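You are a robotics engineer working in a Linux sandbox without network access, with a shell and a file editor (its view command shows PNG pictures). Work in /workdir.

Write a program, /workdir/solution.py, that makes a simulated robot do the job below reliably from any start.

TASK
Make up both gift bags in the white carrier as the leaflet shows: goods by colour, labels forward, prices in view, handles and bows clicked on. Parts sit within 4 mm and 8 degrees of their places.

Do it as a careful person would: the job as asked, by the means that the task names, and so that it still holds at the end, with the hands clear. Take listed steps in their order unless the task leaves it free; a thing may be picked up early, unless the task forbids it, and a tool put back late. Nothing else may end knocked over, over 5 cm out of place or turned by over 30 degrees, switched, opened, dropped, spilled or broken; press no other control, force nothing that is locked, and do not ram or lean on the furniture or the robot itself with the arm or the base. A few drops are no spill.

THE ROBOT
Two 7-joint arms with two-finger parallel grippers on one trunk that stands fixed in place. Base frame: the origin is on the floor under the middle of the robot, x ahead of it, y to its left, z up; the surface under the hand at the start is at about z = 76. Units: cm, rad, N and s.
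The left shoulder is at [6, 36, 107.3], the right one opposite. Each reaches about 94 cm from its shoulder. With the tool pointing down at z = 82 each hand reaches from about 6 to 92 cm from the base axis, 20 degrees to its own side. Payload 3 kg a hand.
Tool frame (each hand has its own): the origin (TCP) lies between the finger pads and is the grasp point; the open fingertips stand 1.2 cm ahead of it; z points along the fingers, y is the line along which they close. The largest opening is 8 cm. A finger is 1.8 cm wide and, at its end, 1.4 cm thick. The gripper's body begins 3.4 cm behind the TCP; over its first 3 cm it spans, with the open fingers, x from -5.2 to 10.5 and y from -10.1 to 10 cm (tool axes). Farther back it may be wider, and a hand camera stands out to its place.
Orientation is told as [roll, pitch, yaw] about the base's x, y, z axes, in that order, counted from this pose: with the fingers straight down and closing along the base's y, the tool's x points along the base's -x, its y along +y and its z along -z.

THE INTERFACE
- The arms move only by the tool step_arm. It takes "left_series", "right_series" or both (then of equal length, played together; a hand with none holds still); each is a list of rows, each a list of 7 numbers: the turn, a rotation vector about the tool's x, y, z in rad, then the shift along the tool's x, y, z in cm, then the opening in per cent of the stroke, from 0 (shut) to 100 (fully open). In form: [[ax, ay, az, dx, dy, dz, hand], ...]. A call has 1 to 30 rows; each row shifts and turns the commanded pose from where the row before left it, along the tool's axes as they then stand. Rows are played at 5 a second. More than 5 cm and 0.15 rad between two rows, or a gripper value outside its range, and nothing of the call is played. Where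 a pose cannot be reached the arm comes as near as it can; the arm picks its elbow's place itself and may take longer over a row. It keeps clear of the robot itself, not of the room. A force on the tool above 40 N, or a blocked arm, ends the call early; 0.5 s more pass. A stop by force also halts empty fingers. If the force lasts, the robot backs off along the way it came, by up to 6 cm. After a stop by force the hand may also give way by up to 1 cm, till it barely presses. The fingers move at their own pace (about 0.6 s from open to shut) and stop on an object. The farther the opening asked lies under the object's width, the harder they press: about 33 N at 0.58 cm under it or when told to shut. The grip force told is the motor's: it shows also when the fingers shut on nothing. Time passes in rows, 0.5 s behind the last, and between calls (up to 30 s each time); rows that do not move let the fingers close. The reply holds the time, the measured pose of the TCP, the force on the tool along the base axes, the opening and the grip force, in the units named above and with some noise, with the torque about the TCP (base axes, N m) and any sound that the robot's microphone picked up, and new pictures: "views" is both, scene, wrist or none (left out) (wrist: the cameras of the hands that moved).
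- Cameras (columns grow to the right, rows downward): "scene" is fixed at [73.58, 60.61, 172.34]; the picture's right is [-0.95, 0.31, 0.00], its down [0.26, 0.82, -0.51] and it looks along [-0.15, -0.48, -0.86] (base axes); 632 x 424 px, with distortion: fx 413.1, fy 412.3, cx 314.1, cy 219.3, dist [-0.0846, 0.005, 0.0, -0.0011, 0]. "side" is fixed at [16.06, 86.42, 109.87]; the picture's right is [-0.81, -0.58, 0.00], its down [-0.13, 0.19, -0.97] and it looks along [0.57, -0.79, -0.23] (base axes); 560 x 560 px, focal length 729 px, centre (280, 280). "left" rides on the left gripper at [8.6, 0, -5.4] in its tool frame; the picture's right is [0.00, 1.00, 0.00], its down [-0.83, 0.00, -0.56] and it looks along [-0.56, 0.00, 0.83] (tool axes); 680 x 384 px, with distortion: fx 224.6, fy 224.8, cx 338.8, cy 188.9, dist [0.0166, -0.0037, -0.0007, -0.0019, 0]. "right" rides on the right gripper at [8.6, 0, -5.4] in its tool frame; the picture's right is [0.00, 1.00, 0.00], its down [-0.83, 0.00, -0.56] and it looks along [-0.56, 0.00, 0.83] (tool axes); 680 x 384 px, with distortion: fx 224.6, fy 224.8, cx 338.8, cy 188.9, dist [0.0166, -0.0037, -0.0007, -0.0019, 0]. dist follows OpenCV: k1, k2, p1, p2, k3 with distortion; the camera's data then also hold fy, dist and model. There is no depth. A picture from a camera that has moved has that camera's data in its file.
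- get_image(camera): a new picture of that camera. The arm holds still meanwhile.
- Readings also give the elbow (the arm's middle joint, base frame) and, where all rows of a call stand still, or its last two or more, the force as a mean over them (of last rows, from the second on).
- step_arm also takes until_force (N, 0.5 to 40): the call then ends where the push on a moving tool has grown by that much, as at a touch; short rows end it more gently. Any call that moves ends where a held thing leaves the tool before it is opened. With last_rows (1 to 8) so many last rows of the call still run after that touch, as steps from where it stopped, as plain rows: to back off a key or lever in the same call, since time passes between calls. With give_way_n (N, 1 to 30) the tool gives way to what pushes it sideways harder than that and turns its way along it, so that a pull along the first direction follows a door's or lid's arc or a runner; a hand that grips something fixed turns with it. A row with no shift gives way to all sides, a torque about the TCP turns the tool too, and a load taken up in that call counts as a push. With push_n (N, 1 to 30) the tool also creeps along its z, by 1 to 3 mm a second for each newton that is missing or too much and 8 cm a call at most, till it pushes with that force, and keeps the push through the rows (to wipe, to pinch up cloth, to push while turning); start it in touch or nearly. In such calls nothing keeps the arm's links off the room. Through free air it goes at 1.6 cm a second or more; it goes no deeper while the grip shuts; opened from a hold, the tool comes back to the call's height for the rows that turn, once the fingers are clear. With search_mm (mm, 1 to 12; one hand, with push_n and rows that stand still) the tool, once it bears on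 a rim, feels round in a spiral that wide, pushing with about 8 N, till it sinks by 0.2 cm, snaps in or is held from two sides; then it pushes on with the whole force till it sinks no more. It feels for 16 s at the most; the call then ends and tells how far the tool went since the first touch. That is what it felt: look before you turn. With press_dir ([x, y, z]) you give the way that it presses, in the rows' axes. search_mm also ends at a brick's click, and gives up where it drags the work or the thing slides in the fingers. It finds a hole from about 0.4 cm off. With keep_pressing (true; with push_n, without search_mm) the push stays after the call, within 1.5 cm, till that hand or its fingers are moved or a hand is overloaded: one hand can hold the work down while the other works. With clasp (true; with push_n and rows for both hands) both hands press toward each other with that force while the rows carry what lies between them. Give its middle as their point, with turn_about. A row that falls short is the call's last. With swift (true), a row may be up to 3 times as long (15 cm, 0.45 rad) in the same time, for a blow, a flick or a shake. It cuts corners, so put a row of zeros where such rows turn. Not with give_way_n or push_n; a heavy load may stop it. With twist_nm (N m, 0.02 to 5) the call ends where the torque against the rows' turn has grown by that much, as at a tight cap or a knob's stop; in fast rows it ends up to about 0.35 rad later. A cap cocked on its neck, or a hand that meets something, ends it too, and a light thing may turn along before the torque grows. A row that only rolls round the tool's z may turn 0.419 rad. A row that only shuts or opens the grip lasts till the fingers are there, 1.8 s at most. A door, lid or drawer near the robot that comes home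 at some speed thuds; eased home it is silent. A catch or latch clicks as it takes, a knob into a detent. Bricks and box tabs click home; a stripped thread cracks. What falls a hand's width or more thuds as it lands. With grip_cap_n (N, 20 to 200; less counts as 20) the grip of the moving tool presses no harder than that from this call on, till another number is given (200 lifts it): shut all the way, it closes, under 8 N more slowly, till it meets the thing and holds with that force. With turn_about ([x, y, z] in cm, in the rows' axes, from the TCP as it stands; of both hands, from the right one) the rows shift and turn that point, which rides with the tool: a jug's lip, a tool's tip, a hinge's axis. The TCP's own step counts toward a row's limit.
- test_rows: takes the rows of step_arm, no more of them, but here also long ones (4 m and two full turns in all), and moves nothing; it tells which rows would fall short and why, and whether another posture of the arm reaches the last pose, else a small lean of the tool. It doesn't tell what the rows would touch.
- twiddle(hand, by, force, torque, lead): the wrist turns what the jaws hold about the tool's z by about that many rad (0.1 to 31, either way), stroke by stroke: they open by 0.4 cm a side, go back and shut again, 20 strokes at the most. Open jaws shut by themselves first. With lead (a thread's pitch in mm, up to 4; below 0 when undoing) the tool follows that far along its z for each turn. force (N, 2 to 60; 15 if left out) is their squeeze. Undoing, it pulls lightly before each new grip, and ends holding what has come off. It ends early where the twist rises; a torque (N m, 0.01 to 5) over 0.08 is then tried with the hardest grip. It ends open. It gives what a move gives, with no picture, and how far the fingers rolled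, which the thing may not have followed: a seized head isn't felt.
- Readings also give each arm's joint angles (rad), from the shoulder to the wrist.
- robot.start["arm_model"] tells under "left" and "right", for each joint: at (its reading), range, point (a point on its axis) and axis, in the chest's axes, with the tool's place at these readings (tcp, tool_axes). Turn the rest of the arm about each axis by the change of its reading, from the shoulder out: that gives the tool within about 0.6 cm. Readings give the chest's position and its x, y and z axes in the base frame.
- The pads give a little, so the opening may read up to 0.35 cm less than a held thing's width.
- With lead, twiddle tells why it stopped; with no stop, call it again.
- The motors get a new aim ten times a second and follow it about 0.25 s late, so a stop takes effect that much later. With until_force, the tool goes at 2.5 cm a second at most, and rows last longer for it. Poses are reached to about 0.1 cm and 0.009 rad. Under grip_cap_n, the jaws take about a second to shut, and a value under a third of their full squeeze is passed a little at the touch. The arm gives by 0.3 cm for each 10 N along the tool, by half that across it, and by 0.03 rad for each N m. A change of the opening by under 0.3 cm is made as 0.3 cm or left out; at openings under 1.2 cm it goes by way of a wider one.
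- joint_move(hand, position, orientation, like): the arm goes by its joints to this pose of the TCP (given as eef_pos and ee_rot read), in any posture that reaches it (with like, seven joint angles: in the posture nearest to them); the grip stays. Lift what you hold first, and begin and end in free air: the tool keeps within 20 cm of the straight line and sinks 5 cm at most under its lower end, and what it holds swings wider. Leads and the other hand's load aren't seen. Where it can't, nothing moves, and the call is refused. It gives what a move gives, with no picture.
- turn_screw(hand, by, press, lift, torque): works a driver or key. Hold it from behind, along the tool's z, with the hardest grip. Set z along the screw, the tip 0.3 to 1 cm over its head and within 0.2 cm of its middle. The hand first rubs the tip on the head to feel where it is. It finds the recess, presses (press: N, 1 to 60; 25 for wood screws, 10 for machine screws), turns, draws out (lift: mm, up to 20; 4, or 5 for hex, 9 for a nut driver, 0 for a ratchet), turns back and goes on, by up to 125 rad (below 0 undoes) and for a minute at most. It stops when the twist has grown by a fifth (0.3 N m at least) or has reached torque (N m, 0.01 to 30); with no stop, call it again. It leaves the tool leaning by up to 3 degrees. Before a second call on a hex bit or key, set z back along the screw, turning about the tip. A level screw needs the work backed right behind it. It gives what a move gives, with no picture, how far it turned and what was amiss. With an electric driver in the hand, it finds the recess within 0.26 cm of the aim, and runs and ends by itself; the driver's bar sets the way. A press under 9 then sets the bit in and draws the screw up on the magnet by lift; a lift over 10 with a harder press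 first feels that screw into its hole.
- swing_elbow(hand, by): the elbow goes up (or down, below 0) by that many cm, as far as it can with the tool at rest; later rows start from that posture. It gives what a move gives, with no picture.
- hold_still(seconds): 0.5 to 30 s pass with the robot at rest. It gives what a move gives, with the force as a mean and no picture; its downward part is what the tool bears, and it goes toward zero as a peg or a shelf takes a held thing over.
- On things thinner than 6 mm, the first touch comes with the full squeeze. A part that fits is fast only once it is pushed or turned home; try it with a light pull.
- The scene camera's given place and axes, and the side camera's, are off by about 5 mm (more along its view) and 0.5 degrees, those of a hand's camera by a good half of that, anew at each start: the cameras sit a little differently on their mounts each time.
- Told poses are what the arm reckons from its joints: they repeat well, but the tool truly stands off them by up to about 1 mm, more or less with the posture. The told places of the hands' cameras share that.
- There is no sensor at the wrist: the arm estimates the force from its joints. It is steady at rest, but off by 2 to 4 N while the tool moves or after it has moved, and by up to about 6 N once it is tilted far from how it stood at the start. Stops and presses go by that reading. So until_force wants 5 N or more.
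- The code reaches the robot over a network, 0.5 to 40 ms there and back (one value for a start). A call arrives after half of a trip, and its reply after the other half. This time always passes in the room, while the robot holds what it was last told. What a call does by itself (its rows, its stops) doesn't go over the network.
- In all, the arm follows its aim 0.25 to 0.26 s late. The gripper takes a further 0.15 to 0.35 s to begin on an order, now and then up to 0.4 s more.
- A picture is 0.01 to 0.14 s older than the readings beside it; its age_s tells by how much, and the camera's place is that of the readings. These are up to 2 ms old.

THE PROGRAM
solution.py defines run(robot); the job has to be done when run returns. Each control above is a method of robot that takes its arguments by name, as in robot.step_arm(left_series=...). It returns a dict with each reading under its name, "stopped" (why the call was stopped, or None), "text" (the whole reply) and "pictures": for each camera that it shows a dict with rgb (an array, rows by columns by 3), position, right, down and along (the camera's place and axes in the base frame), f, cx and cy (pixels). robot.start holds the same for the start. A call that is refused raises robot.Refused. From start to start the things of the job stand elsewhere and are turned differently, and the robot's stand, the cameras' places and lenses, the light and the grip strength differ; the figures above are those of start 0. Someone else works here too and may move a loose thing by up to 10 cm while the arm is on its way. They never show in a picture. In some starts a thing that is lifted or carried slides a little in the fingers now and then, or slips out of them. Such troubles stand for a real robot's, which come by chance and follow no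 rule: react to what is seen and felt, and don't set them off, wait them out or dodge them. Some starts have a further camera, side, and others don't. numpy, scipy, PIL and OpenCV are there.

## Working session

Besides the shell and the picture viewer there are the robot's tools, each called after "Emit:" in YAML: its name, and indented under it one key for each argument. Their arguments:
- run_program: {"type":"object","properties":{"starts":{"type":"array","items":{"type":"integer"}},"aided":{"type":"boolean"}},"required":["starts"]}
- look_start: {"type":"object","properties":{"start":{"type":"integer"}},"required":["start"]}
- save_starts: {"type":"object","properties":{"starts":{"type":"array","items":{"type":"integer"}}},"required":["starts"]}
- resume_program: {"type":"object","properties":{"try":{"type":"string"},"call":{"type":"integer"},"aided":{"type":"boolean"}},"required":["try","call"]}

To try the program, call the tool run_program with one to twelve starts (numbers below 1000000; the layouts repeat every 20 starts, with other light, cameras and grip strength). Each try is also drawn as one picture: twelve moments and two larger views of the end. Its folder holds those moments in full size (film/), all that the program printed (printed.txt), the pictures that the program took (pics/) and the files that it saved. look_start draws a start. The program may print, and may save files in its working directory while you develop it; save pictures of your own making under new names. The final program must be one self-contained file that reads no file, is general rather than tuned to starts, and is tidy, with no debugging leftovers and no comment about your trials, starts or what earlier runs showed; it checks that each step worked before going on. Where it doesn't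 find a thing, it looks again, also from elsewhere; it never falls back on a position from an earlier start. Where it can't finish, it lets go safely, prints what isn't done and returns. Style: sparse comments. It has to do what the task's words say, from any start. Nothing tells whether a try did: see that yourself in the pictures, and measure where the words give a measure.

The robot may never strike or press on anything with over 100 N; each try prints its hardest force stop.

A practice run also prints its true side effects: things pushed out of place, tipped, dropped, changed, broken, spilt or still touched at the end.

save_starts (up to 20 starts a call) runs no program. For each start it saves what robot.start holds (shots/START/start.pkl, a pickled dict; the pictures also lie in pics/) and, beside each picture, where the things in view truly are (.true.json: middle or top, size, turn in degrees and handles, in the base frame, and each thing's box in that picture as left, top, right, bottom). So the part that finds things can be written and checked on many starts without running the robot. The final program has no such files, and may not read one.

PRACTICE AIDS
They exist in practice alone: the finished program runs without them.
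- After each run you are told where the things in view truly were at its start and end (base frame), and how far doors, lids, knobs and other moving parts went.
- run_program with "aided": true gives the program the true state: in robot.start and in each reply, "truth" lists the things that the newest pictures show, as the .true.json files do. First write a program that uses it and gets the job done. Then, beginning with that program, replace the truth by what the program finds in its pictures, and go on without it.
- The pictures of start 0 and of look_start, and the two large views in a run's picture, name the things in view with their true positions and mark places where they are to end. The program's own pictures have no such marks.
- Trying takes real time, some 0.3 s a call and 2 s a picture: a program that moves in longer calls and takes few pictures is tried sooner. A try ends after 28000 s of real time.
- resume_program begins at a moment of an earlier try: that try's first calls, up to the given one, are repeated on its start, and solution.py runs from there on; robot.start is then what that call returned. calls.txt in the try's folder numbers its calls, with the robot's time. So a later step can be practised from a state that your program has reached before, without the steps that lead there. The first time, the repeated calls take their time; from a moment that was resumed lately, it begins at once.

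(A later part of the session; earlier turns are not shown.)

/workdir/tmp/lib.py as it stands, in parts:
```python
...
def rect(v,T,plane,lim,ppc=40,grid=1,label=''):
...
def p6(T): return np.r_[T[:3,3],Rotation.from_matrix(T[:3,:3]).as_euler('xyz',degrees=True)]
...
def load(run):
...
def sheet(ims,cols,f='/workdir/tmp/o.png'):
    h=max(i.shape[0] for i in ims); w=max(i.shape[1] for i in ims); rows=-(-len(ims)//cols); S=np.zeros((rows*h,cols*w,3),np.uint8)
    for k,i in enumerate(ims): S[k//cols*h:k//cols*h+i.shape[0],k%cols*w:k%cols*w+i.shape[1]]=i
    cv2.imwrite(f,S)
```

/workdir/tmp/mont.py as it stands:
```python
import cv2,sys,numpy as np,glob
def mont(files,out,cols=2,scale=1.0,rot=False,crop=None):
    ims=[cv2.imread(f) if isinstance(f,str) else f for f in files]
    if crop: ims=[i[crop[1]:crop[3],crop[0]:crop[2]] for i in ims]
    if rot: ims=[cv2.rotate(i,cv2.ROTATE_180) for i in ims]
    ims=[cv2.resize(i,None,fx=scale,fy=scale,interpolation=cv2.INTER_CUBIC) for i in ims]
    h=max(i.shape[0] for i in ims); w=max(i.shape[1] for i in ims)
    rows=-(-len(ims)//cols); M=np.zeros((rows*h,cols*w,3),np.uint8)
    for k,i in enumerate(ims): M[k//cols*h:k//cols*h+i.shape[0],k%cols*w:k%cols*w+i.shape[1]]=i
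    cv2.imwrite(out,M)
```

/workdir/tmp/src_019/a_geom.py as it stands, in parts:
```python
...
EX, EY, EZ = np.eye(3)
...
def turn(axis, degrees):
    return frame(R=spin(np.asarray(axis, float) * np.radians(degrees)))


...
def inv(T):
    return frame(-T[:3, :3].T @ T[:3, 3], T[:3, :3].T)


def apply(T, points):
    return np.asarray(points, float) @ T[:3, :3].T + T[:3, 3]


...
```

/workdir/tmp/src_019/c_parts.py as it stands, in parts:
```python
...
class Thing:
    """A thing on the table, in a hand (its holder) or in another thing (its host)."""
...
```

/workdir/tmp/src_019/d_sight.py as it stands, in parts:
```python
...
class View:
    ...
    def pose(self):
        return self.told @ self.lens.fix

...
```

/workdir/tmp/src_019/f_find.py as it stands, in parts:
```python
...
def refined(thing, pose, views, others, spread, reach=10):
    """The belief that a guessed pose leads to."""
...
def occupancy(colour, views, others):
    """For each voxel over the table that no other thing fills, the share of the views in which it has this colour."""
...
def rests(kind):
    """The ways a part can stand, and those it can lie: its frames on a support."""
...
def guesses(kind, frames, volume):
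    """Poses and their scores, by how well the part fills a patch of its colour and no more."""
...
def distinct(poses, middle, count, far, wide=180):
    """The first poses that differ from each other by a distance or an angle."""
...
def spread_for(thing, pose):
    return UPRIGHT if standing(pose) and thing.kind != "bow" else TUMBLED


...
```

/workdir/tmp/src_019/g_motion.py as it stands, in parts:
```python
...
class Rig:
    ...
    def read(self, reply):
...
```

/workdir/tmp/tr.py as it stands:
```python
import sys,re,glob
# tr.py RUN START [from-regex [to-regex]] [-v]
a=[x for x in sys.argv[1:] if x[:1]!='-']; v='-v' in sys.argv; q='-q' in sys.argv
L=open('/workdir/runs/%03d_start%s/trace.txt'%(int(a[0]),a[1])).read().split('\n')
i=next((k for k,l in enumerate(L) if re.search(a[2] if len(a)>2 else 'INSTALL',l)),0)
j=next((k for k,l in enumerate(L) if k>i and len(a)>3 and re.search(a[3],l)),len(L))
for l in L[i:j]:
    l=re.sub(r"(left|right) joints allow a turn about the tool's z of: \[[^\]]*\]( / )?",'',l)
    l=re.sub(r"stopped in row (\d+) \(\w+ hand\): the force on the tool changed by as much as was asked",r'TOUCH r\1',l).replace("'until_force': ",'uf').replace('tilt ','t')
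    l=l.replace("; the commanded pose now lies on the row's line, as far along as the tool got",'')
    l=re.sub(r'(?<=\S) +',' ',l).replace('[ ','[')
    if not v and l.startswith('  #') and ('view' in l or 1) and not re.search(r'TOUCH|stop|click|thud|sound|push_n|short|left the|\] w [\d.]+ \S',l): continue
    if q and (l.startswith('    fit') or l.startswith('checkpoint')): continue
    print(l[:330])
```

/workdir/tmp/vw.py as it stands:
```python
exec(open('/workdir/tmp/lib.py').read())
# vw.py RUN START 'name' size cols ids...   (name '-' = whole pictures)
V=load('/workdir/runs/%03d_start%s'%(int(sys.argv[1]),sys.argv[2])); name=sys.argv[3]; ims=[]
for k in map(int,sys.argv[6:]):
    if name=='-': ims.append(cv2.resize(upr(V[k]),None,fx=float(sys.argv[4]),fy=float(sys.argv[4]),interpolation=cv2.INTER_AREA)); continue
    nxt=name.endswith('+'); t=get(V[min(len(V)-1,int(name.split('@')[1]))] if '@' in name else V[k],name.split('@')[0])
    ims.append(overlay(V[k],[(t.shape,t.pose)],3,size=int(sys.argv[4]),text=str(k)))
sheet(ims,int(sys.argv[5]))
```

```bash
cd /workdir && cat > tmp/slides.py <<'E'
import re,sys,glob
import numpy as np
for run in sys.argv[1:]:
  for f in sorted(glob.glob('/workdir/runs/%03d_*/trace.txt'%int(run))):
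    ctx=None; out=[]
    for l in open(f):
        m=re.match(r' ((?:purple |orange )?\w+) (seat|hand_over|rest|fetch|verify|seek|inspect)',l)
        if m: ctx=m.groups(); first=True
        m=re.match(r'    fit \[.*?\] (.*?) s([\d./]+) n\d+ d \[(.*?)\|(.*?)\]',l)
        if m and ctx and ctx[1] in('seat','hand_over','rest') and m[1]==ctx[0] and first:
            first=False; d=np.array(m[3].split(),float); a=np.array(m[4].split(),float)
            if 'bow' not in m[1] and (np.linalg.norm(d)>0.38 or np.linalg.norm(a[:2])>3.5): out.append(f'{m[1]} {ctx[1]} {m[3]}|{m[4]}')
    print(f.split('/')[-2],'; '.join(out))
E
python tmp/slides.py 17 18 19
```

```text
017_start40 orange mist seat 0.57 -0.14 0.29|-1.3 -10.3 -3.7
017_start43 
017_start48 
017_start52 orange pouf seat -0.36 -0.15 0.01|-0.8 1.4 -1.1
018_start60 flag seat -0.09 -0.02 -1.52|-0.7 0.1 0.3; purple handle seat -0.13 0.13 -0.56|-0.1 0.0 -0.2
018_start63 
018_start65 
018_start79 purple gel seat 0.14 -0.01 -1.93|0.7 -0.0 -2.5; orange mist seat 0.34 0.22 -0.12|1.7 -2.5 -1.9
019_start81 
019_start82 orange gel seat -0.15 0.28 -2.54|1.4 1.0 -1.3; orange mist rest 0.14 -0.24 -0.07|4.3 -2.3 -0.5
019_start84 
019_start86 
019_start87 orange pouf seat -0.15 -0.07 -0.26|2.9 5.5 -9.3; orange handle seat 0.06 -0.06 0.71|-0.3 2.5 -0.2
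019_start88 
019_start91 
019_start92 
019_start94 purple handle hand_over -0.08 0.24 -0.44|0.0 3.1 2.0
019_start96 flag seat 0.12 -0.09 -0.02|-3.4 -1.0 1.7
019_start97 
019_start98 orange handle hand_over -0.39 0.18 -0.81|-0.3 3.5 1.3
```

```bash
cd /workdir && export OMP_NUM_THREADS=1 OPENBLAS_NUM_THREADS=1 && python tmp/vw.py 19 98 'purple pouf' 330 5 77 78 79 80 81 && cp tmp/o.png tmp/a.png && python tmp/vw.py 19 86 'purple pouf' 330 5 102 103 104 105 106 && python -c "
import cv2,numpy as np
cv2.imwrite('tmp/o.png',np.vstack([cv2.imread('tmp/a.png'),cv2.imread('tmp/o.png')]))"
```

```text
(no output)
```

View /workdir/tmp/o.png

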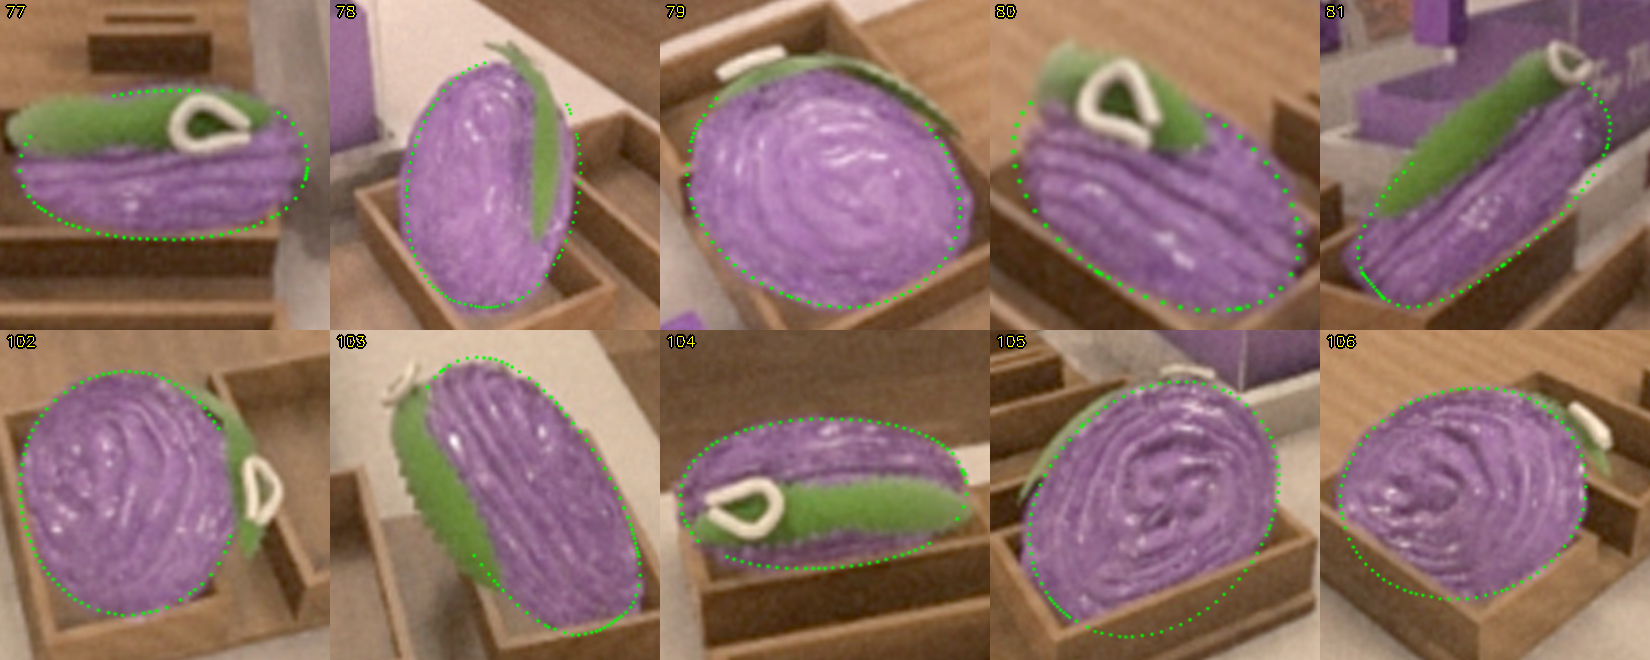

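```bash
cd /workdir && export OMP_NUM_THREADS=1 OPENBLAS_NUM_THREADS=1
cat tmp/det.py; cat tmp/truth.py; cat > tmp/t1.py <<'E'
exec(open('/workdir/tmp/lib.py').read())
V=load('/workdir/runs/019_start81'); views=V[:16]
K=V[33].things
print([(t.name,p6(t.pose)[[0,1,5]]) for t in K])
others=[t for t in K if t.kind in('leaflet','carrier','flag','tote')]
for kind in('gel','mist'):
    th=Thing(kind,'purple'); t0=time.time()
    vol=occupancy('purple',views,others)
    for fr in rests(kind):
        g=guesses(kind,fr,vol)
        for T in distinct(g,th.shape.middle,5,2.5):
            b=refined(th,T,views,others,spread_for(th,T)); print(kind,p6(T),p6(b.pose),'%.2f %d'%(b.score,b.support))
    print(time.time()-t0)
E
python tmp/t1.py
```

```text
exec(open('tmp/lib.py').read())
RUN={int(r.split('start')[1])%20:r for r in glob.glob('runs/00[789]*')}
_ft,_fp=find_tinted,find_printed; LAST=[0]
def find_tinted(*a): b=_ft(*a); LAST[0]=b.score if b else -1; return b
def find_printed(*a): b=_fp(*a); LAST[0]=b.score if b else -1; return b
def one(s):
    V=load(RUN[s])[:16]; T=[Thing(*t) for t in pickle.load(open(f'tmp/true{s}.pkl','rb'))]; txt=[]; known=[]; t00=time.time()
    for th in [Thing(k) for k in ('leaflet','carrier','flag','flag')]+[Thing(k,c) for k in ('tote','gel','pouf','mist','handle','bow') for c in COLOURS]:
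        if not find(th,V,known): txt.append('!!%s missing s%.2f'%(th.name,LAST[0])); continue
        known.append(th); c=[t for t in T if t.name==th.name] or [Thing('leaflet',None,upright(83.4+OFFS[s][0],20+OFFS[s][1],76,-90))]
        t=min(c,key=lambda t:np.linalg.norm(t.middle-th.middle)); d=np.linalg.norm(t.middle-th.middle); a=apart(t.pose,th.pose)[1]
        txt.append('%s%s %.2f/%.0f s%.2f%s'%('!!' if d>.4 or a>6 and th.faced else '',th.name[:1]+'.'+th.kind[:4],d,a,LAST[0],'' if th.faced else ' unfaced'))
    for k,h,sl in (('tray','flag',FLAG_SLOTS),('board','handle',HANDLE_SLOTS)):
        st=find_stand(k,[t for t in known if t.kind==h],sl,V,known)
        if st.pose is None: txt.append('!!'+k)
        else: known.append(st)
    if colours_shown(known[0],V)!=COLOURS: txt.append('!!colours')
    pickle.dump([(t.kind,t.colour,t.pose,t.faced) for t in known],open(f'tmp/det{s}.pkl','wb'))
    print(s,'%.0fs'%(time.time()-t00),'|',' | '.join(txt),flush=True)
for r in sys.argv[1:]: one(int(r))
import json
def things(s):
    th={}
    for c in ['scene','left','right','side']:
        try: d=json.load(open(f'/workdir/shots/{s}/pics/000_{c}.true.json'))
        except: continue
        for t in d['things']:
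            th[(t['name'],tuple(t['centre']))]=t
    return [th[k] for k in sorted(th)]
[('leaflet', array([ 83.33,  19.76, -90.07])), ('carrier', array([ 74.1 ,  -1.08, -90.04])), ('flag', array([ 75.56,  21.85, -89.55])), ('flag', array([ 81.33,  21.84, -91.37])), ('purple tote', array([ 77.44,  37.59, -89.86])), ('orange tote', array([ 73.91,  -9.85, -90.21])), ('purple gel', array([ 84.71, -21.71, 137.74])), ('orange gel', array([ 70.17, -42.75, -85.6 ])), ('purple pouf', array([ 61.07,  22.62, -89.11])), ('orange pouf', array([ 68.83,  22.65, -89.84])), ('purple mist', array([ 62.12, -42.98,  89.44])), ('orange mist', array([ 59.49, -33.81,  50.92])), ('purple handle', array([ 79.87, -33.58, -90.32])), ('orange handle', array([ 85.19, -33.52, -90.04])), ('purple bow', array([ 54.23, -20.8 ,  77.86])), ('orange bow', array([ 70.88, -24.69, -95.39])), ('tray', array([ 70.65,  31.42, -90.37])), ('board', array([ 72.93, -33.57, -90.01]))]
gel [ 62.  -42.8  76.8   0.    0.   90. ] [ 61.55 -42.99  76.83   1.06   0.28  89.03] 0.39 511
gel [ 83.2 -21.6  76.    0.    0.  165. ] [  84.49  -21.5    75.88   -0.77    0.49 -170.5 ] 0.36 512
gel [ 58.4 -35.   78.2  90.    0.  180. ] [ 55.91 -35.1   79.2   99.42 -47.04 163.56] 0.21 345
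gel [ 47.91 -30.89  78.2   90.     0.   135.  ] [ 47.98 -31.02  78.34  93.49  22.18 136.28] 0.19 341
gel [54.41 -8.32 78.2  90.    0.   15.  ] [53.67 -8.59 77.96 91.57 -4.45 16.78] 0.18 331
gel [ 61.99  -8.72  78.2   90.     0.   -15.  ] [ 61.35  -8.31  78.5   93.43  28.96 -11.08] 0.19 337
gel [ 44.32 -24.79  78.2   90.     0.   105.  ] [ 43.69 -24.27  79.16  93.75 -17.42 102.25] 0.21 317
2.569612979888916
mist [ 84.  -21.6  76.9   0.    0.  135. ] [ 83.75 -21.71  76.93   0.33  -0.08 135.31] 0.75 1152
mist [ 56.44 -27.95  78.2   90.     0.   165.  ] [ 56.3  -27.72  77.79  86.81  12.2  162.94] 0.12 186
mist [ 58.  -13.5  78.2  90.    0.    0. ] [ 58.45 -13.66  78.45  92.19  -2.29  -0.9 ] 0.24 379
mist [ 57.24 -15.65  78.2   90.     0.    15.  ] [ 57.64 -15.81  78.52  91.59   1.02  11.43] 0.26 390
mist [  61.05  -26.7    78.2    90.      0.   -150.  ] [  60.35  -27.12   78.05   89.57   -0.95 -153.3 ] 0.17 265
mist [ 56.55 -25.1   78.2   90.     0.   150.  ] [ 57.01 -24.49  77.74  87.7  -49.39 148.94] 0.21 388
1.6839516162872314
```

```bash
cd /workdir && python tmp/tr.py 19 82 'PURPLE MIST INSTALL' 'HANDLE INSTALL' | grep -v 'leaflet\|handle\|bow\|TOUCH\|checkp' | cut -c1-200 | head -48; echo; python tmp/tr.py 19 84 'INSTALL' 'FLAG INSTALL' | grep -v 'leaflet\|handle\|bow\|TOUCH\|checkp' | cut -c1-200 | head -30; python tmp/tr.py 19 84 'ORANGE GEL INSTALL' 'MIST INSTALL' | grep -v 'leaflet\|handle\|bow\|TOUCH\|checkp' | cut -c1-200 | head -12
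```

```text
PURPLE MIST INSTALL
 purple mist fetch right seat c2.1 w3.1 [0.00 0.00 17.50|180.0 30.0 -45.0]
    fit [100] purple mist s0.30/0.58/0.57 n185 d [0.79 -0.14 0.09|0.5 0.8 5.4] err [-0.09 -0.1 0.14] yaw 2.7 t0.8/0 
   !! fetch Astray the purple mist has moved
 purple mist seek
    fit [101, 102, 103, 104, 105] purple mist s0.64/0.63 n915 d [-0.03 0.04 -0.07|0.0 -0.6 -3.1] err [-0.05 -0.07 0.07] yaw -0.4 t0.2/0 
 purple mist fetch right seat c2.2 w3.1 [0.00 0.00 17.50|180.0 30.0 -45.0]
    fit [106] purple mist s0.59/0.60 n198 d [0.09 0.02 0.05|0.2 0.2 0.1] err [-0.03 -0.16 0.12] yaw -0.3 t0.4/0 
 purple mist seat
    fit [107, 108, 109] purple mist s0.74/0.74/0.74 n606 d [-0.08 0.02 -0.08|-0.1 -0.2 0.7] err [-0.05 -0.05 0.06] yaw -0.4 t0.4/0 
    fit [107, 108, 109] purple tote s0.72/0.73/0.72 n709 d [-0.02 -0.02 -0.00|0.1 -0.1 0.2] err [-0.06 -0.1 0.05] yaw 0.2 t0.1/0 
   height 0.00
 purple mist verify
    fit [110, 111] purple mist s0.73/0.73/0.73 n244 d [-0.00 -0.15 0.02|-0.5 0.6 1.0] err [-0.13 -0.04 0.07] yaw 1.1 t1.1/0 
    fit [110, 111] purple tote s0.71/0.71/0.71 n534 d [0.05 -0.03 0.01|0.1 -0.1 -0.3] err [-0.08 -0.15 0.06] yaw -0.1 t0.2/0 
 = purple mist [-0.21 -0.28 0.00|-0.8 0.9 1.1] True real 1388s
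ORANGE MIST INSTALL
 orange mist fetch right seat c1.1 w3.1 [0.00 0.00 17.50|180.0 15.0 -60.0]
    fit [112] orange mist s0.11/0.17 n43 d [0.00 -0.00 -0.00|0.0 0.0 0.0] err [10.53 2.75 7.42] yaw 84.8 t0.5/90 LOST
   !! fetch Astray the orange mist is not where it was
 orange mist seek
    fit [113, 114, 115, 116, 117] orange mist s0.13/0.15 n172 d [0.00 -0.00 -0.00|0.0 0.0 0.0] err [10.53 2.75 7.42] yaw 84.8 t0.5/90 LOST
    fit [122, 131, 123, 121, 124, 132, 113, 120] carrier s0.76/0.76 n4390 d [0.00 0.00 0.10|0.7 0.0 0.0] err [0.02 -0.1 0.12] yaw 0.2 t1.6/0 
    fit [117, 113, 114, 116, 115, 129, 133, 132] orange mist s0.16/0.16 n285 d [0.00 -0.00 -0.00|0.0 0.0 0.0] err [10.53 2.75 7.42] yaw 84.8 t0.5/90 LOST
    find orange mist True s0.68 [79.54 -25.58 78.78|89.0 0.0 -93.5] unfaced err [-0.14 0.02 -0.15] yaw 0.5 t89.0/90
 orange mist inspect
    find orange mist True s0.65 [79.51 -25.48 78.78|89.1 0.0 -93.4] unfaced err [-0.18 0.1 -0.18] yaw 0.6 t89.1/90
 orange mist fetch right rest c6.2 w4.5 [0.00 0.48 7.63|180.0 -75.0 -90.0]
    fit [139] orange mist s0.49/0.36 n64 d [0.01 0.03 -0.06|-0.0 0.4 0.0] err [-0.12 0.09 -0.14] yaw 1.0 t89.1/90 
 orange mist rest
    fit [140, 141, 142] orange mist s0.24/0.36/0.12/0.37 n234 d [0.00 -0.00 -0.00|0.0 0.0 0.0] err [-0.12 0.1 0.12] yaw 47.4 t0.1/5 LOST
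    fit [140, 141, 142] orange mist s0.24/0.36/0.12/0.37 n234 d [0.00 -0.00 -0.00|0.0 0.0 0.0] err [-0.12 0.1 0.12] yaw 47.4 t0.1/5 LOST
   !! rest Astray the orange mist is not where it was
 orange mist rest
    fit [143, 144, 145] orange mist s0.23/0.36/0.13/0.40 n252 d [0.14 -0.24 -0.07|4.3 -2.3 -0.5] err [0.12 -0.04 0.05] yaw 46.9 t4.8/5 
    fit [143, 144, 145] orange mist s0.37/0.37/0.20/0.13 n76 d [0.00 0.00 0.00|0.0 0.0 0.0] err [0.12 -0.04 0.05] yaw 46.9 t4.8/5 LOST
    fit [146, 147] orange mist s0.37/0.50/0.47 n199 d [-0.53 0.33 0.12|0.2 0.6 -2.4] err [-0.03 -0.01 0.12] yaw 45.6 t0.6/0 
 orange mist inspect
    find orange mist True s0.58 [63.55 -0.14 76.10|-0.3 -0.1 -18.7] err [0.05 -0.19 0.1 ] yaw -0.7 t0.3/0
 orange mist fetch right seat c0.9 w3.1 [0.00 0.00 17.50|180.0 15.0 -30.0]
    fit [153] orange mist s0.44/0.48 n137 d [0.00 0.12 0.03|0.4 -0.1 0.6] err [0.1 -0.07 0.14] yaw -0.1 t0.3/0 
 orange mist seat
    fit [154, 155, 156] orange mist s0.63/0.59/0.63 n437 d [0.11 0.12 -0.03|0.9 0.0 -0.0] err [-0.01 -0.11 0.13] yaw -0.7 t1.5/1 
    fit [154, 155, 156] orange tote s0.63/0.64/0.63 n811 d [0.01 0.16 -0.08|-0.5 0.1 0.2] err [-0.05 -0.04 0.08] yaw 0.2 t0.2/0 
   height 0.04
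 orange mist verify
    fit [157, 158] orange mist s0.59/0.59/0.59 n218 d [0.05 -0.23 0.02|-0.4 0.2 1.2] err [-0.11 -0.15 0.14] yaw 0.5 t0.4/0 
    fit [157, 158] orange tote s0.62/0.63/0.62 n531 d [0.09 -0.07 0.02|-0.1 -0.1 -0.2] err [-0.01 -0.12 0.1 ] yaw -0.1 t0.1/0 

ORANGE TOTE INSTALL
 orange tote fetch left seat c0.6 w0.3 [0.00 -5.20 8.60|180.0 0.0 180.0]
    fit [16] orange tote s0.36/0.37 n264 d [0.00 0.00 0.00|0.0 0.0 0.0] err [-0.38 3.02 0.03] yaw 0.1 t0.1/0 LOST
   !! fetch Astray the orange tote is not where it was
 orange tote seek
    fit [17, 18, 19, 20, 21] orange tote s0.29/0.36 n1444 d [0.00 0.00 0.00|0.0 0.0 0.0] err [-0.38 3.02 0.03] yaw 0.1 t0.1/0 LOST
    fit [35, 27, 36, 28, 33, 25, 32, 24] carrier s0.94/0.94 n5592 d [0.00 0.00 -0.01|0.0 0.0 0.0] err [0.03 0.05 -0.08] yaw -0.2 t0.3/0 
    fit [18, 25, 27, 28, 17, 26, 29, 23] flag s0.95/0.95 n1072 d [-0.00 -0.02 -0.00|-0.2 -0.0 0.1] err [-0.02 0.03 0.08] yaw 1.5 t2.4/3 
    fit [18, 25, 20, 23, 28, 29, 26, 21] flag s0.94/0.95 n770 d [-0.02 0.01 -0.07|-0.4 0.1 -0.8] err [0.06 0.02 0.04] yaw -0.8 t1.2/3 
    fit [20, 17, 21, 18, 23, 25, 19, 22] purple tote s0.70/0.70 n3472 d [-0.06 0.03 -0.07|-0.0 -0.1 -0.1] err [-0.07 0.09 -0.04] yaw 0.0 t0.2/0 
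    fit [21, 17, 20, 18, 19, 22, 23, 24] orange tote s0.30/0.38 n2432 d [0.00 0.00 0.00|0.0 0.0 0.0] err [-0.38 3.02 0.03] yaw 0.1 t0.1/0 LOST
    find orange tote True s0.65 [63.82 34.76 76.69|-0.1 -0.0 -89.8] err [-0.07 0.06 -0.06] yaw 0.2 t0.1/0
    fit [31, 30, 37, 32, 33, 35, 34, 29] purple gel s0.65/0.63 n835 d [0.00 0.01 0.00|0.2 -0.0 -0.2] err [-0.23 -0.05 -0.09] yaw -0.2 t0.5/0 
    fit [31, 30, 37, 32, 33, 34, 35, 29] orange gel s0.50/0.50 n569 d [-0.04 -0.05 0.00|-0.0 0.1 0.2] err [-0.06 0.1 -0.16] yaw 3.8 t0.9/0 
    fit [18, 19, 28, 24, 21, 25, 26, 27] purple pouf s0.91/0.91 n453 d [-0.03 0.06 -0.04|0.1 0.0 0.0] err [-0.06 0.11 -0.12] yaw 0.7 t0.3/0 
    fit [18, 19, 25, 28, 27, 24, 26, 17] orange pouf s0.84/0.84 n340 d [-0.04 0.01 -0.04|0.0 -0.1 0.9] err [-0.04 0.14 -0.15] yaw 1.7 t0.3/0 
    fit [33, 31, 37, 32, 35, 30, 34, 29] purple mist s0.68/0.68 n1478 d [0.00 -0.01 0.02|0.1 -0.0 -0.0] err [-0.08 0.04 -0.03] yaw -1.2 t0.5/0 
    fit [32, 31, 37, 33, 30, 35, 34, 29] orange mist s0.61/0.61 n1103 d [-0.01 0.04 0.01|0.0 0.2 0.3] err [-0.03 0.02 -0.03] yaw 0.3 t0.4/0 
 orange tote fetch left seat c0.6 w0.3 [0.00 -5.20 8.60|180.0 0.0 180.0]
    fit [38] orange tote s0.74/0.73 n544 d [-0.10 -0.06 0.06|-0.1 -0.0 -0.2] err [-0.13 0.16 -0. ] yaw 0.0 t0.2/0 
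 orange tote seat
    fit [39, 40, 41] orange tote s0.41/0.39/0.13/0.41 n873 d [-0.00 0.00 -0.00|0.0 0.0 0.0] err [-0.02 0.24 -0.07] yaw -0.1 t0.4/0 LOST
    fit [39, 40, 41] carrier s0.97/0.96/0.97 n695 d [-0.04 -0.02 -0.01|-0.5 -0.1 -0.0] err [0.01 0.09 -0.1 ] yaw -0.2 t0.2/0 
   !! seat Astray the orange tote is not where it was
 orange tote seat
    fit [42, 43, 44] orange tote s0.41/0.39/0.14/0.41 n876 d [0.00 -0.00 -0.00|0.0 0.0 0.0] err [-0.11 0.17 -0.05] yaw -0.1 t0.2/0 LOST
    fit [42, 43, 44] carrier s0.96/0.93/0.96 n677 d [-0.01 0.00 -0.01|-0.3 0.0 0.0] err [0.01 0.1 -0.1 ] yaw -0.2 t0.5/0 
   height 0.15
 orange tote verify
    fit [45, 46] orange tote s0.54/0.59/0.54 n855 d [-0.03 -0.06 -0.14|0.3 -0.0 0.1] err [-0.05 0.16 -0.09] yaw -0.0 t0.3/0 
ORANGE GEL INSTALL
 orange gel fetch right seat c0.7 w3.6 [0.00 0.00 15.40|180.0 0.0 60.0]
    fit [83] orange gel s0.33/0.22 n37 d [-0.00 0.00 -0.00|0.0 0.0 0.0] err [-0.06 0.1 -0.16] yaw 3.8 t0.9/0 LOST
   !! fetch Astray the orange gel is not where it was
 orange gel seek
    fit [84, 85, 86, 87, 88] orange gel s0.60/0.60 n776 d [0.08 0.01 0.04|-0.2 -0.4 -0.0] err [-0.05 0.02 -0.11] yaw 3.8 t0.5/0 
 orange gel fetch right seat c0.7 w3.6 [0.00 0.00 15.40|180.0 0.0 60.0]
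    fit [89] orange gel s0.34/0.23 n39 d [0.05 -0.06 -0.02|-0.1 -0.1 0.0] err [-0.1 -0.03 -0.13] yaw 3.8 t0.5/0 
 orange gel seat
    fit [90, 91, 92] orange gel s0.52/0.55/0.52 n402 d [0.00 0.02 0.08|0.2 -0.3 -1.8] err [-0.01 -0.04 -0.01] yaw 2.3 t0.4/0 
    fit [90, 91, 92] orange tote s0.59/0.61/0.59 n883 d [0.11 0.12 0.05|-0.1 -0.0 -0.2] err [-0. 0.01 -0.01] yaw 0.1 t0.1/0 
   height -0.04
```

```bash
cd /workdir && export OMP_NUM_THREADS=1 OPENBLAS_NUM_THREADS=1 && cat > tmp/hist.py <<'E'
# hist.py RUN START [name-regex]: when did things truly move (aided runs)
import pickle,sys,re,numpy as np
L=pickle.load(open('/workdir/runs/%03d_start%s/log.pkl'%(int(sys.argv[1]),sys.argv[2]),'rb')); last={}
for k,s in enumerate(L):
    for t in s['truth'] or []:
        n=t['name']
        if 'flag' in n or len(sys.argv)>3 and not re.search(sys.argv[3],n): continue
        c=np.array(t['centre'])
        if n in last and (np.linalg.norm(c-last[n][0])>.35) and n.split()[-1] not in s['tag']: print(f"{n}: view {last[n][1]}->{k} ({L[last[n][1]]['tag']} -> {s['tag']})",last[n][0],'->',c,'tilt',t['tilt'])
        last[n]=c,k
E
for s in 81 82 84 86 87 88 91 92 94 96 97 98; do echo == $s; python tmp/hist.py 19 $s; done 2>&1 | cut -c1-190; python tmp/tr.py 19 82 'ORANGE GEL INSTALL' 'MIST INSTALL' -v | cut -c1-150 | head -16
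```

```text
== 81
Traceback (most recent call last):
  File "/workdir/tmp/hist.py", line 9, in <module>
    if n in last and (np.linalg.norm(c-last[n][0])>.35) and n.split()[-1] not in s['tag']: print(f"{n}: view {last[n][1]}->{k} ({L[last[n][1]]['tag']} -> {s['tag']})",last[n][0],'->',c,'tilt
                                                                                                                                                                                              
KeyError: 'tilt'
== 82
violet body mist: view 85->86 (orange gel fetch -> orange gel seat) [ 75.  -29.4  86.5] -> [ 74.9 -30.2  86.5] tilt 0
citrus body mist: view 85->86 (orange gel fetch -> orange gel seat) [ 80.5 -22.1  86.5] -> [ 70.  -25.   79.1] tilt 90
orange clip bow: view 85->86 (orange gel fetch -> orange gel seat) [ 72.5 -17.7  78.8] -> [ 69.6 -11.2  78.7] tilt 126
== 84
== 86
== 87
== 88
== 91
Traceback (most recent call last):
  File "/workdir/tmp/hist.py", line 9, in <module>
    if n in last and (np.linalg.norm(c-last[n][0])>.35) and n.split()[-1] not in s['tag']: print(f"{n}: view {last[n][1]}->{k} ({L[last[n][1]]['tag']} -> {s['tag']})",last[n][0],'->',c,'tilt
                                                                                                                                                                                              
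KeyError: 'tilt'
== 92
== 94
== 96
== 97
== 98
ORANGE GEL INSTALL
checkpoint 299
 orange gel fetch right seat c1.0 w3.6 [0.00 0.00 15.40|180.0 15.0 -45.0]
  #300 578.7 l 15 [39.96 43.98 111.86] F [0.8 1.5 1.1] w 5.83 
  #301 583.7 r 22 [73.86 -39.05 97.89] F [0.8 3.1 0.6] w 5.8 
  #302 view 85 r
    fit [85] orange gel s0.45/0.49 n123 d [-0.05 -0.09 0.04|-0.5 0.1 0.1] err [-0.05 -0.05 -0. ] yaw 0.3 t0.2/0 
  #303 585.0 r 3 [74.18 -38.75 96.57] F [1.3 1.8 1. ] w 5.8 
  #304 587.1 r 8 {uf7} [74.65 -38.22 93.65] F [1.1 0.8 1.3] w 5.8 
  #305 589.0 r 7 {uf6} [74.99 -37.89 92.22] F [0.6 2.5 0.8] w 5.8 
  #306 591.0 r 2 [75.01 -37.93 92.14] F [0.1 1.7 0.1] w 3.64 
  #307 592.3 r 4 [75. -37.94 94.74] F [0.4 2.5 -1.5] w 3.56 
 orange gel seat
  #308 598.0 r 24 [81.41 -2.05 104.26] F [-1. 1.9 12.9] w 3.56 
  #309 view 86 r
  #310 601.7 l 15 [67.46 9.43 103.08] F [-1.2 2.1 -0.7] w 7.99 
```

```bash
cd /workdir && export OMP_NUM_THREADS=1 OPENBLAS_NUM_THREADS=1 && sed -i "s/'tilt',t\['tilt'\]/'tilt',t.get('tilt')/" tmp/hist.py; python tmp/tr.py 19 81 'ORANGE HANDLE INSTALL' 'BOW INSTALL' -v | cut -c1-270 | sed -n '1,60p' | grep -v ' view ' | head -48; grep -l "meet the other" runs/01[789]*/trace.txt; grep -c "short" runs/01[89]*/trace.txt | tr '\n' ' '
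```

```text
ORANGE HANDLE INSTALL
checkpoint 641
 orange handle fetch right seat c1.5 w0.5 [0.00 0.00 16.10|180.0 7.5 0.0]
  #642 1498.2 l 15 [40.05 44.08 111.99] F [1.4 -0.2 -3. ] w 7.98 
  #643 1504.2 l joint_move {'hand': 'left'} [39.95 43.98 112.03] F [2.1 0.2 -1.3] w 7.98 
  #644 1508.2 r 17 [85.57 -34.16 98.9 ] F [0.7 1.9 1.4] w 2.44 
    fit [228] orange handle s0.74/0.76 n155 d [0.19 0.03 -0.04|0.1 0.1 -0.2] err [0.05 -0.09 -0.09] yaw -0.2 t0.3/0 
  #646 1509.4 r 3 [85.26 -34.38 97.24] F [-0.3 0.4 0.8] w 2.44 
  #647 1511.3 r 7 {uf7} [85.28 -33.94 94.25] F [-1. 0.8 -0.7] w 2.44 
  #648 1513.1 r 6 {uf6} [85.38 -33.78 92.84] F [-1.7 0. 0.7] w 2.44 
  #649 1514.4 r 2 [85.38 -33.77 92.83] F [-1.6 0.1 0.6] w 0.5 
  #650 1516.3 r 7 [85.35 -33.74 98.29] F [-2.3 -0.4 2.2] w 0.5 
 orange handle seat
  #651 1517.3 l 2 [39.99 44.01 112.03] F [0. 0.8 -1.4] w 7.98 
  #652 1523.0 r 24 [74.23 -9.94 109.03] F [-2.2 0.9 -0.2] w 0.5 
  #654 1527.1 l 17 [65.26 -0.58 100.08] F [0.9 0.1 -0.3] w 7.98 
  #656 1534.0 l 30 [39.5 -7.66 105.48] F [4.9 -0.9 0.2] w 7.98 
  #657 1534.7 l 15 [39.32 -8.32 107.6 ] F [4. -2.3 -1.7] w 7.98 left hand out of reach, approached as far as the arm can: row 1 (row 1: the arm would meet the other arm; short by 0.3 cm and 0.017 rad)
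   !! seat Trouble the pose was not reached
  #658 1535.8 r 3 [74.18 -9.93 109.06] F [-1.9 0.8 0.4] w 0.5 
 orange handle seat
  #659 1541.5 l 25 [40.09 44. 112.24] F [0.3 -0.3 -1. ] w 7.98 
  #661 1545.6 l 17 [65.23 -0.75 100.3 ] F [1.6 -0.2 -0.5] w 7.98 
  #663 1553.3 l 30 [39.32 -6.96 106.15] F [0. -0.6 -1.3] w 7.98 
  #664 1554.2 l 15 [39.15 -8. 108.14] F [1.8 -0.8 -2.3] w 7.98 left hand out of reach, approached as far as the arm can: row 2 (row 2: the arm would meet the other arm; short by 2.6 cm and 0.122 rad)
   !! seat Trouble the pose was not reached
  #665 1555.3 r 3 [74.18 -9.92 109.04] F [-0.4 1.3 -1.3] w 0.5 
 orange handle seat
  #666 1560.9 l 25 [40.13 43.99 111.88] F [2. -1.5 -1.1] w 7.98 
  #668 1565.8 l 17 [65.15 -0.76 100.29] F [1.2 -0.9 0.6] w 7.98 
  #670 1572.7 l 30 [39.19 -6.92 106.41] F [1.6 -1.6 -1.8] w 7.98 
  #671 1573.7 l 15 [39.03 -7.96 108.5 ] F [3.2 -2. -2.5] w 7.98 left hand out of reach, approached as far as the arm can: row 2 (row 2: the arm would meet the other arm; short by 2.4 cm and 0.122 rad)
   !! seat Trouble the pose was not reached
  #672 1574.8 r 3 [74.19 -9.92 109.04] F [-0.2 0.1 1.3] w 0.5 
 orange handle seat
  #673 1580.4 l 25 [39.86 43.9 111.93] F [1.8 -2.1 -2.8] w 7.98 
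  #674 1582.6 l joint_move {'hand': 'left'} [40.01 44.01 112.02] F [-0.8 0.2 -0.4] w 7.98 
  #676 1586.8 l 17 [64.99 -0.8 100.29] F [2.6 -0.6 -1.7] w 7.98 
  #678 1593.7 l 30 [39.19 -6.42 104. ] F [1.9 -2.5 -2.4] w 7.98 
  #679 1594.7 l 16 [39.03 -7.94 107.74] F [0.7 -2.1 -1.3] w 7.98 left hand out of reach, approached as far as the arm can: row 2 (row 2: the arm would meet the other arm; short by 0.6 cm and 0.035 rad)
   !! seat Trouble the pose was not reached
  #680 1595.8 r 3 [74.18 -9.92 109.04] F [-2.6 -1.4 -0.7] w 0.5 
 orange handle seat
  #681 1601.4 l 25 [39.86 43.98 112.13] F [0.8 0.8 -1.3] w 7.98 
  #683 1605.6 l 17 [65.21 -0.54 100.28] F [1.9 0. 0.6] w 7.98 
  #685 1613.2 l 30 [39.42 -6.93 106.06] F [2.3 -0.1 -2. ] w 7.98 
  #686 1614.3 l 15 [39.23 -8.05 108.35] F [1.6 -1.2 -1.2] w 7.98 left hand out of reach, approached as far as the arm can: row 2 (row 2: the arm would meet the other arm; short by 2.5 cm and 0.122 rad)
   !! seat Trouble the pose was not reached
runs/019_start81/trace.txt
runs/018_start60/trace.txt:0 runs/018_start63/trace.txt:0 runs/018_start65/trace.txt:0 runs/018_start79/trace.txt:0 runs/019_start81/trace.txt:5 runs/019_start82/trace.txt:0 runs/019_start84/trace.txt:0 runs/019_start86/trace.txt:0 runs/019_start87/trace.txt:0 runs/019_start88/trace.txt:0 runs/019_start91/trace.txt:2 runs/019_start92/trace.txt:0 runs/019_start94/trace.txt:0 runs/019_start96/trace.txt:0 runs/019_start97/trace.txt:1 runs/019_start98/trace.txt:0 
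```

```bash
cd /workdir && export OMP_NUM_THREADS=1 OPENBLAS_NUM_THREADS=1 && python tmp/tr.py 19 87 'ORANGE HANDLE INSTALL' 'BOW INSTALL' | cut -c1-200 | head -30; cat > tmp/t2.py <<'E'
exec(open('/workdir/tmp/lib.py').read())
V=load('/workdir/runs/019_start88'); ims=[]
for v in V:
    o='left' if v.hand=='right' else 'right'
    if 'handle seat' in v.tag and v.log['widths'][v.hand]>7 and len(ims)<4:
        T=v.log['poses'][o]; print(v.id, apply(inv(T),v.pose[:3,3]))
        ims.append(rect(v,T@turn(EY,180),('x',0.9*np.sign(apply(inv(T@turn(EY,180)),v.pose[:3,3])[0])),(-3.5,3.5,-2,5),55,label=str(v.id)))
for v in V:
    if 'flag seat' in v.tag and v.log['widths'][v.hand]>7 and len(ims)<8:
        o='left' if v.hand=='right' else 'right'; T=v.log['poses'][o]@turn(EY,180)
        ims.append(rect(v,T,('x',0.9*np.sign(apply(inv(T),v.pose[:3,3])[0])),(-2,5,-2,5),55,label=str(v.id)))
sheet(ims,4)
E
python tmp/t2.py
```

```text
ORANGE HANDLE INSTALL
checkpoint 365
 orange handle fetch right pass c9.7 w0.5 [7.10 0.00 10.00|180.0 45.0 -90.0]
    fit [94] orange handle s0.77/0.78 n161 d [0.05 -0.07 -0.00|0.2 -0.0 0.1] err [-0.07 0.01 -0.13] yaw -0.1 t0.9/0 
 orange handle hand_over right pass c8.1 w0.5 [7.14 0.05 10.07|179.6 44.8 -90.5]
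    fit [95, 96, 97] orange handle s0.83/0.84 n513 d [-0.00 0.01 0.10|0.7 0.2 -0.0] err [-0.08 -0.05 0.09] yaw -0.0 t41.6/42 
    fit [98, 99] orange handle s0.91/0.90 n201 d [0.05 0.01 0.06|-0.0 -0.0 0.2] err [-0.02 -0.1 0.12] yaw 0.1 t41.7/42 
 orange handle hand_over left pass c3.6 w0.5 [-7.06 -0.00 10.02|0.9 89.6 0.9]
    fit [100, 101, 102] orange handle s0.66/0.65 n375 d [-0.02 0.01 -0.25|-0.1 0.1 0.8] err [-0.11 0.1 -0.11] yaw 0.3 t35.6/36 
    fit [103, 104] orange handle s0.54/0.63/0.61 n155 d [-0.02 -0.04 -0.73|-0.1 -1.8 -0.3] err [-0.19 0.53 -0.7 ] yaw 0.1 t33.7/36 
 orange handle seat
    fit [105, 106, 107] orange handle s0.76/0.69/0.76 n445 d [0.06 -0.06 0.71|-0.3 2.5 -0.2] err [-0.17 -0.02 -0.16] yaw 0.1 t2.3/2 
    fit [105, 106, 107] orange tote s0.52/0.44/0.52 n342 d [0.00 0.00 -0.10|-0.1 -0.1 -0.4] err [-0.06 -0.07 -0.06] yaw -0.5 t0.1/0 
  #418 841.5 r 10 {uf6} [79.25 -9.4 98.9 ] F [-1. 0.2 -0.5] w 0.6 TOUCH r9
   height 0.01
  #419 843.7 r 11 {uf13} [79.26 -9.43 98.79] F [-3. 0.6 -1.1] w 0.6 heard: snap / TOUCH r8
 orange handle verify
    fit [108, 109] orange handle s0.63/0.62/0.63 n238 d [0.10 -0.04 0.06|-0.3 1.2 0.2] err [-0.03 -0.15 -0.15] yaw -0.5 t1.1/0 
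    fit [108, 109] orange tote s0.45/0.21/0.45 n76 d [0.02 0.06 -0.01|0.0 -0.0 0.2] err [-0. 0. -0.08] yaw -0.3 t0.0/0 
 = orange handle [-0.01 -0.05 -0.02|-0.1 1.1 -0.2] True real 1548s
81 [ -0.16 -20.29  16.47]
82 [-18.43   0.07  22.94]
97 [-4.43 20.11 15.83]
98 [-16.38  -0.13  10.55]
```

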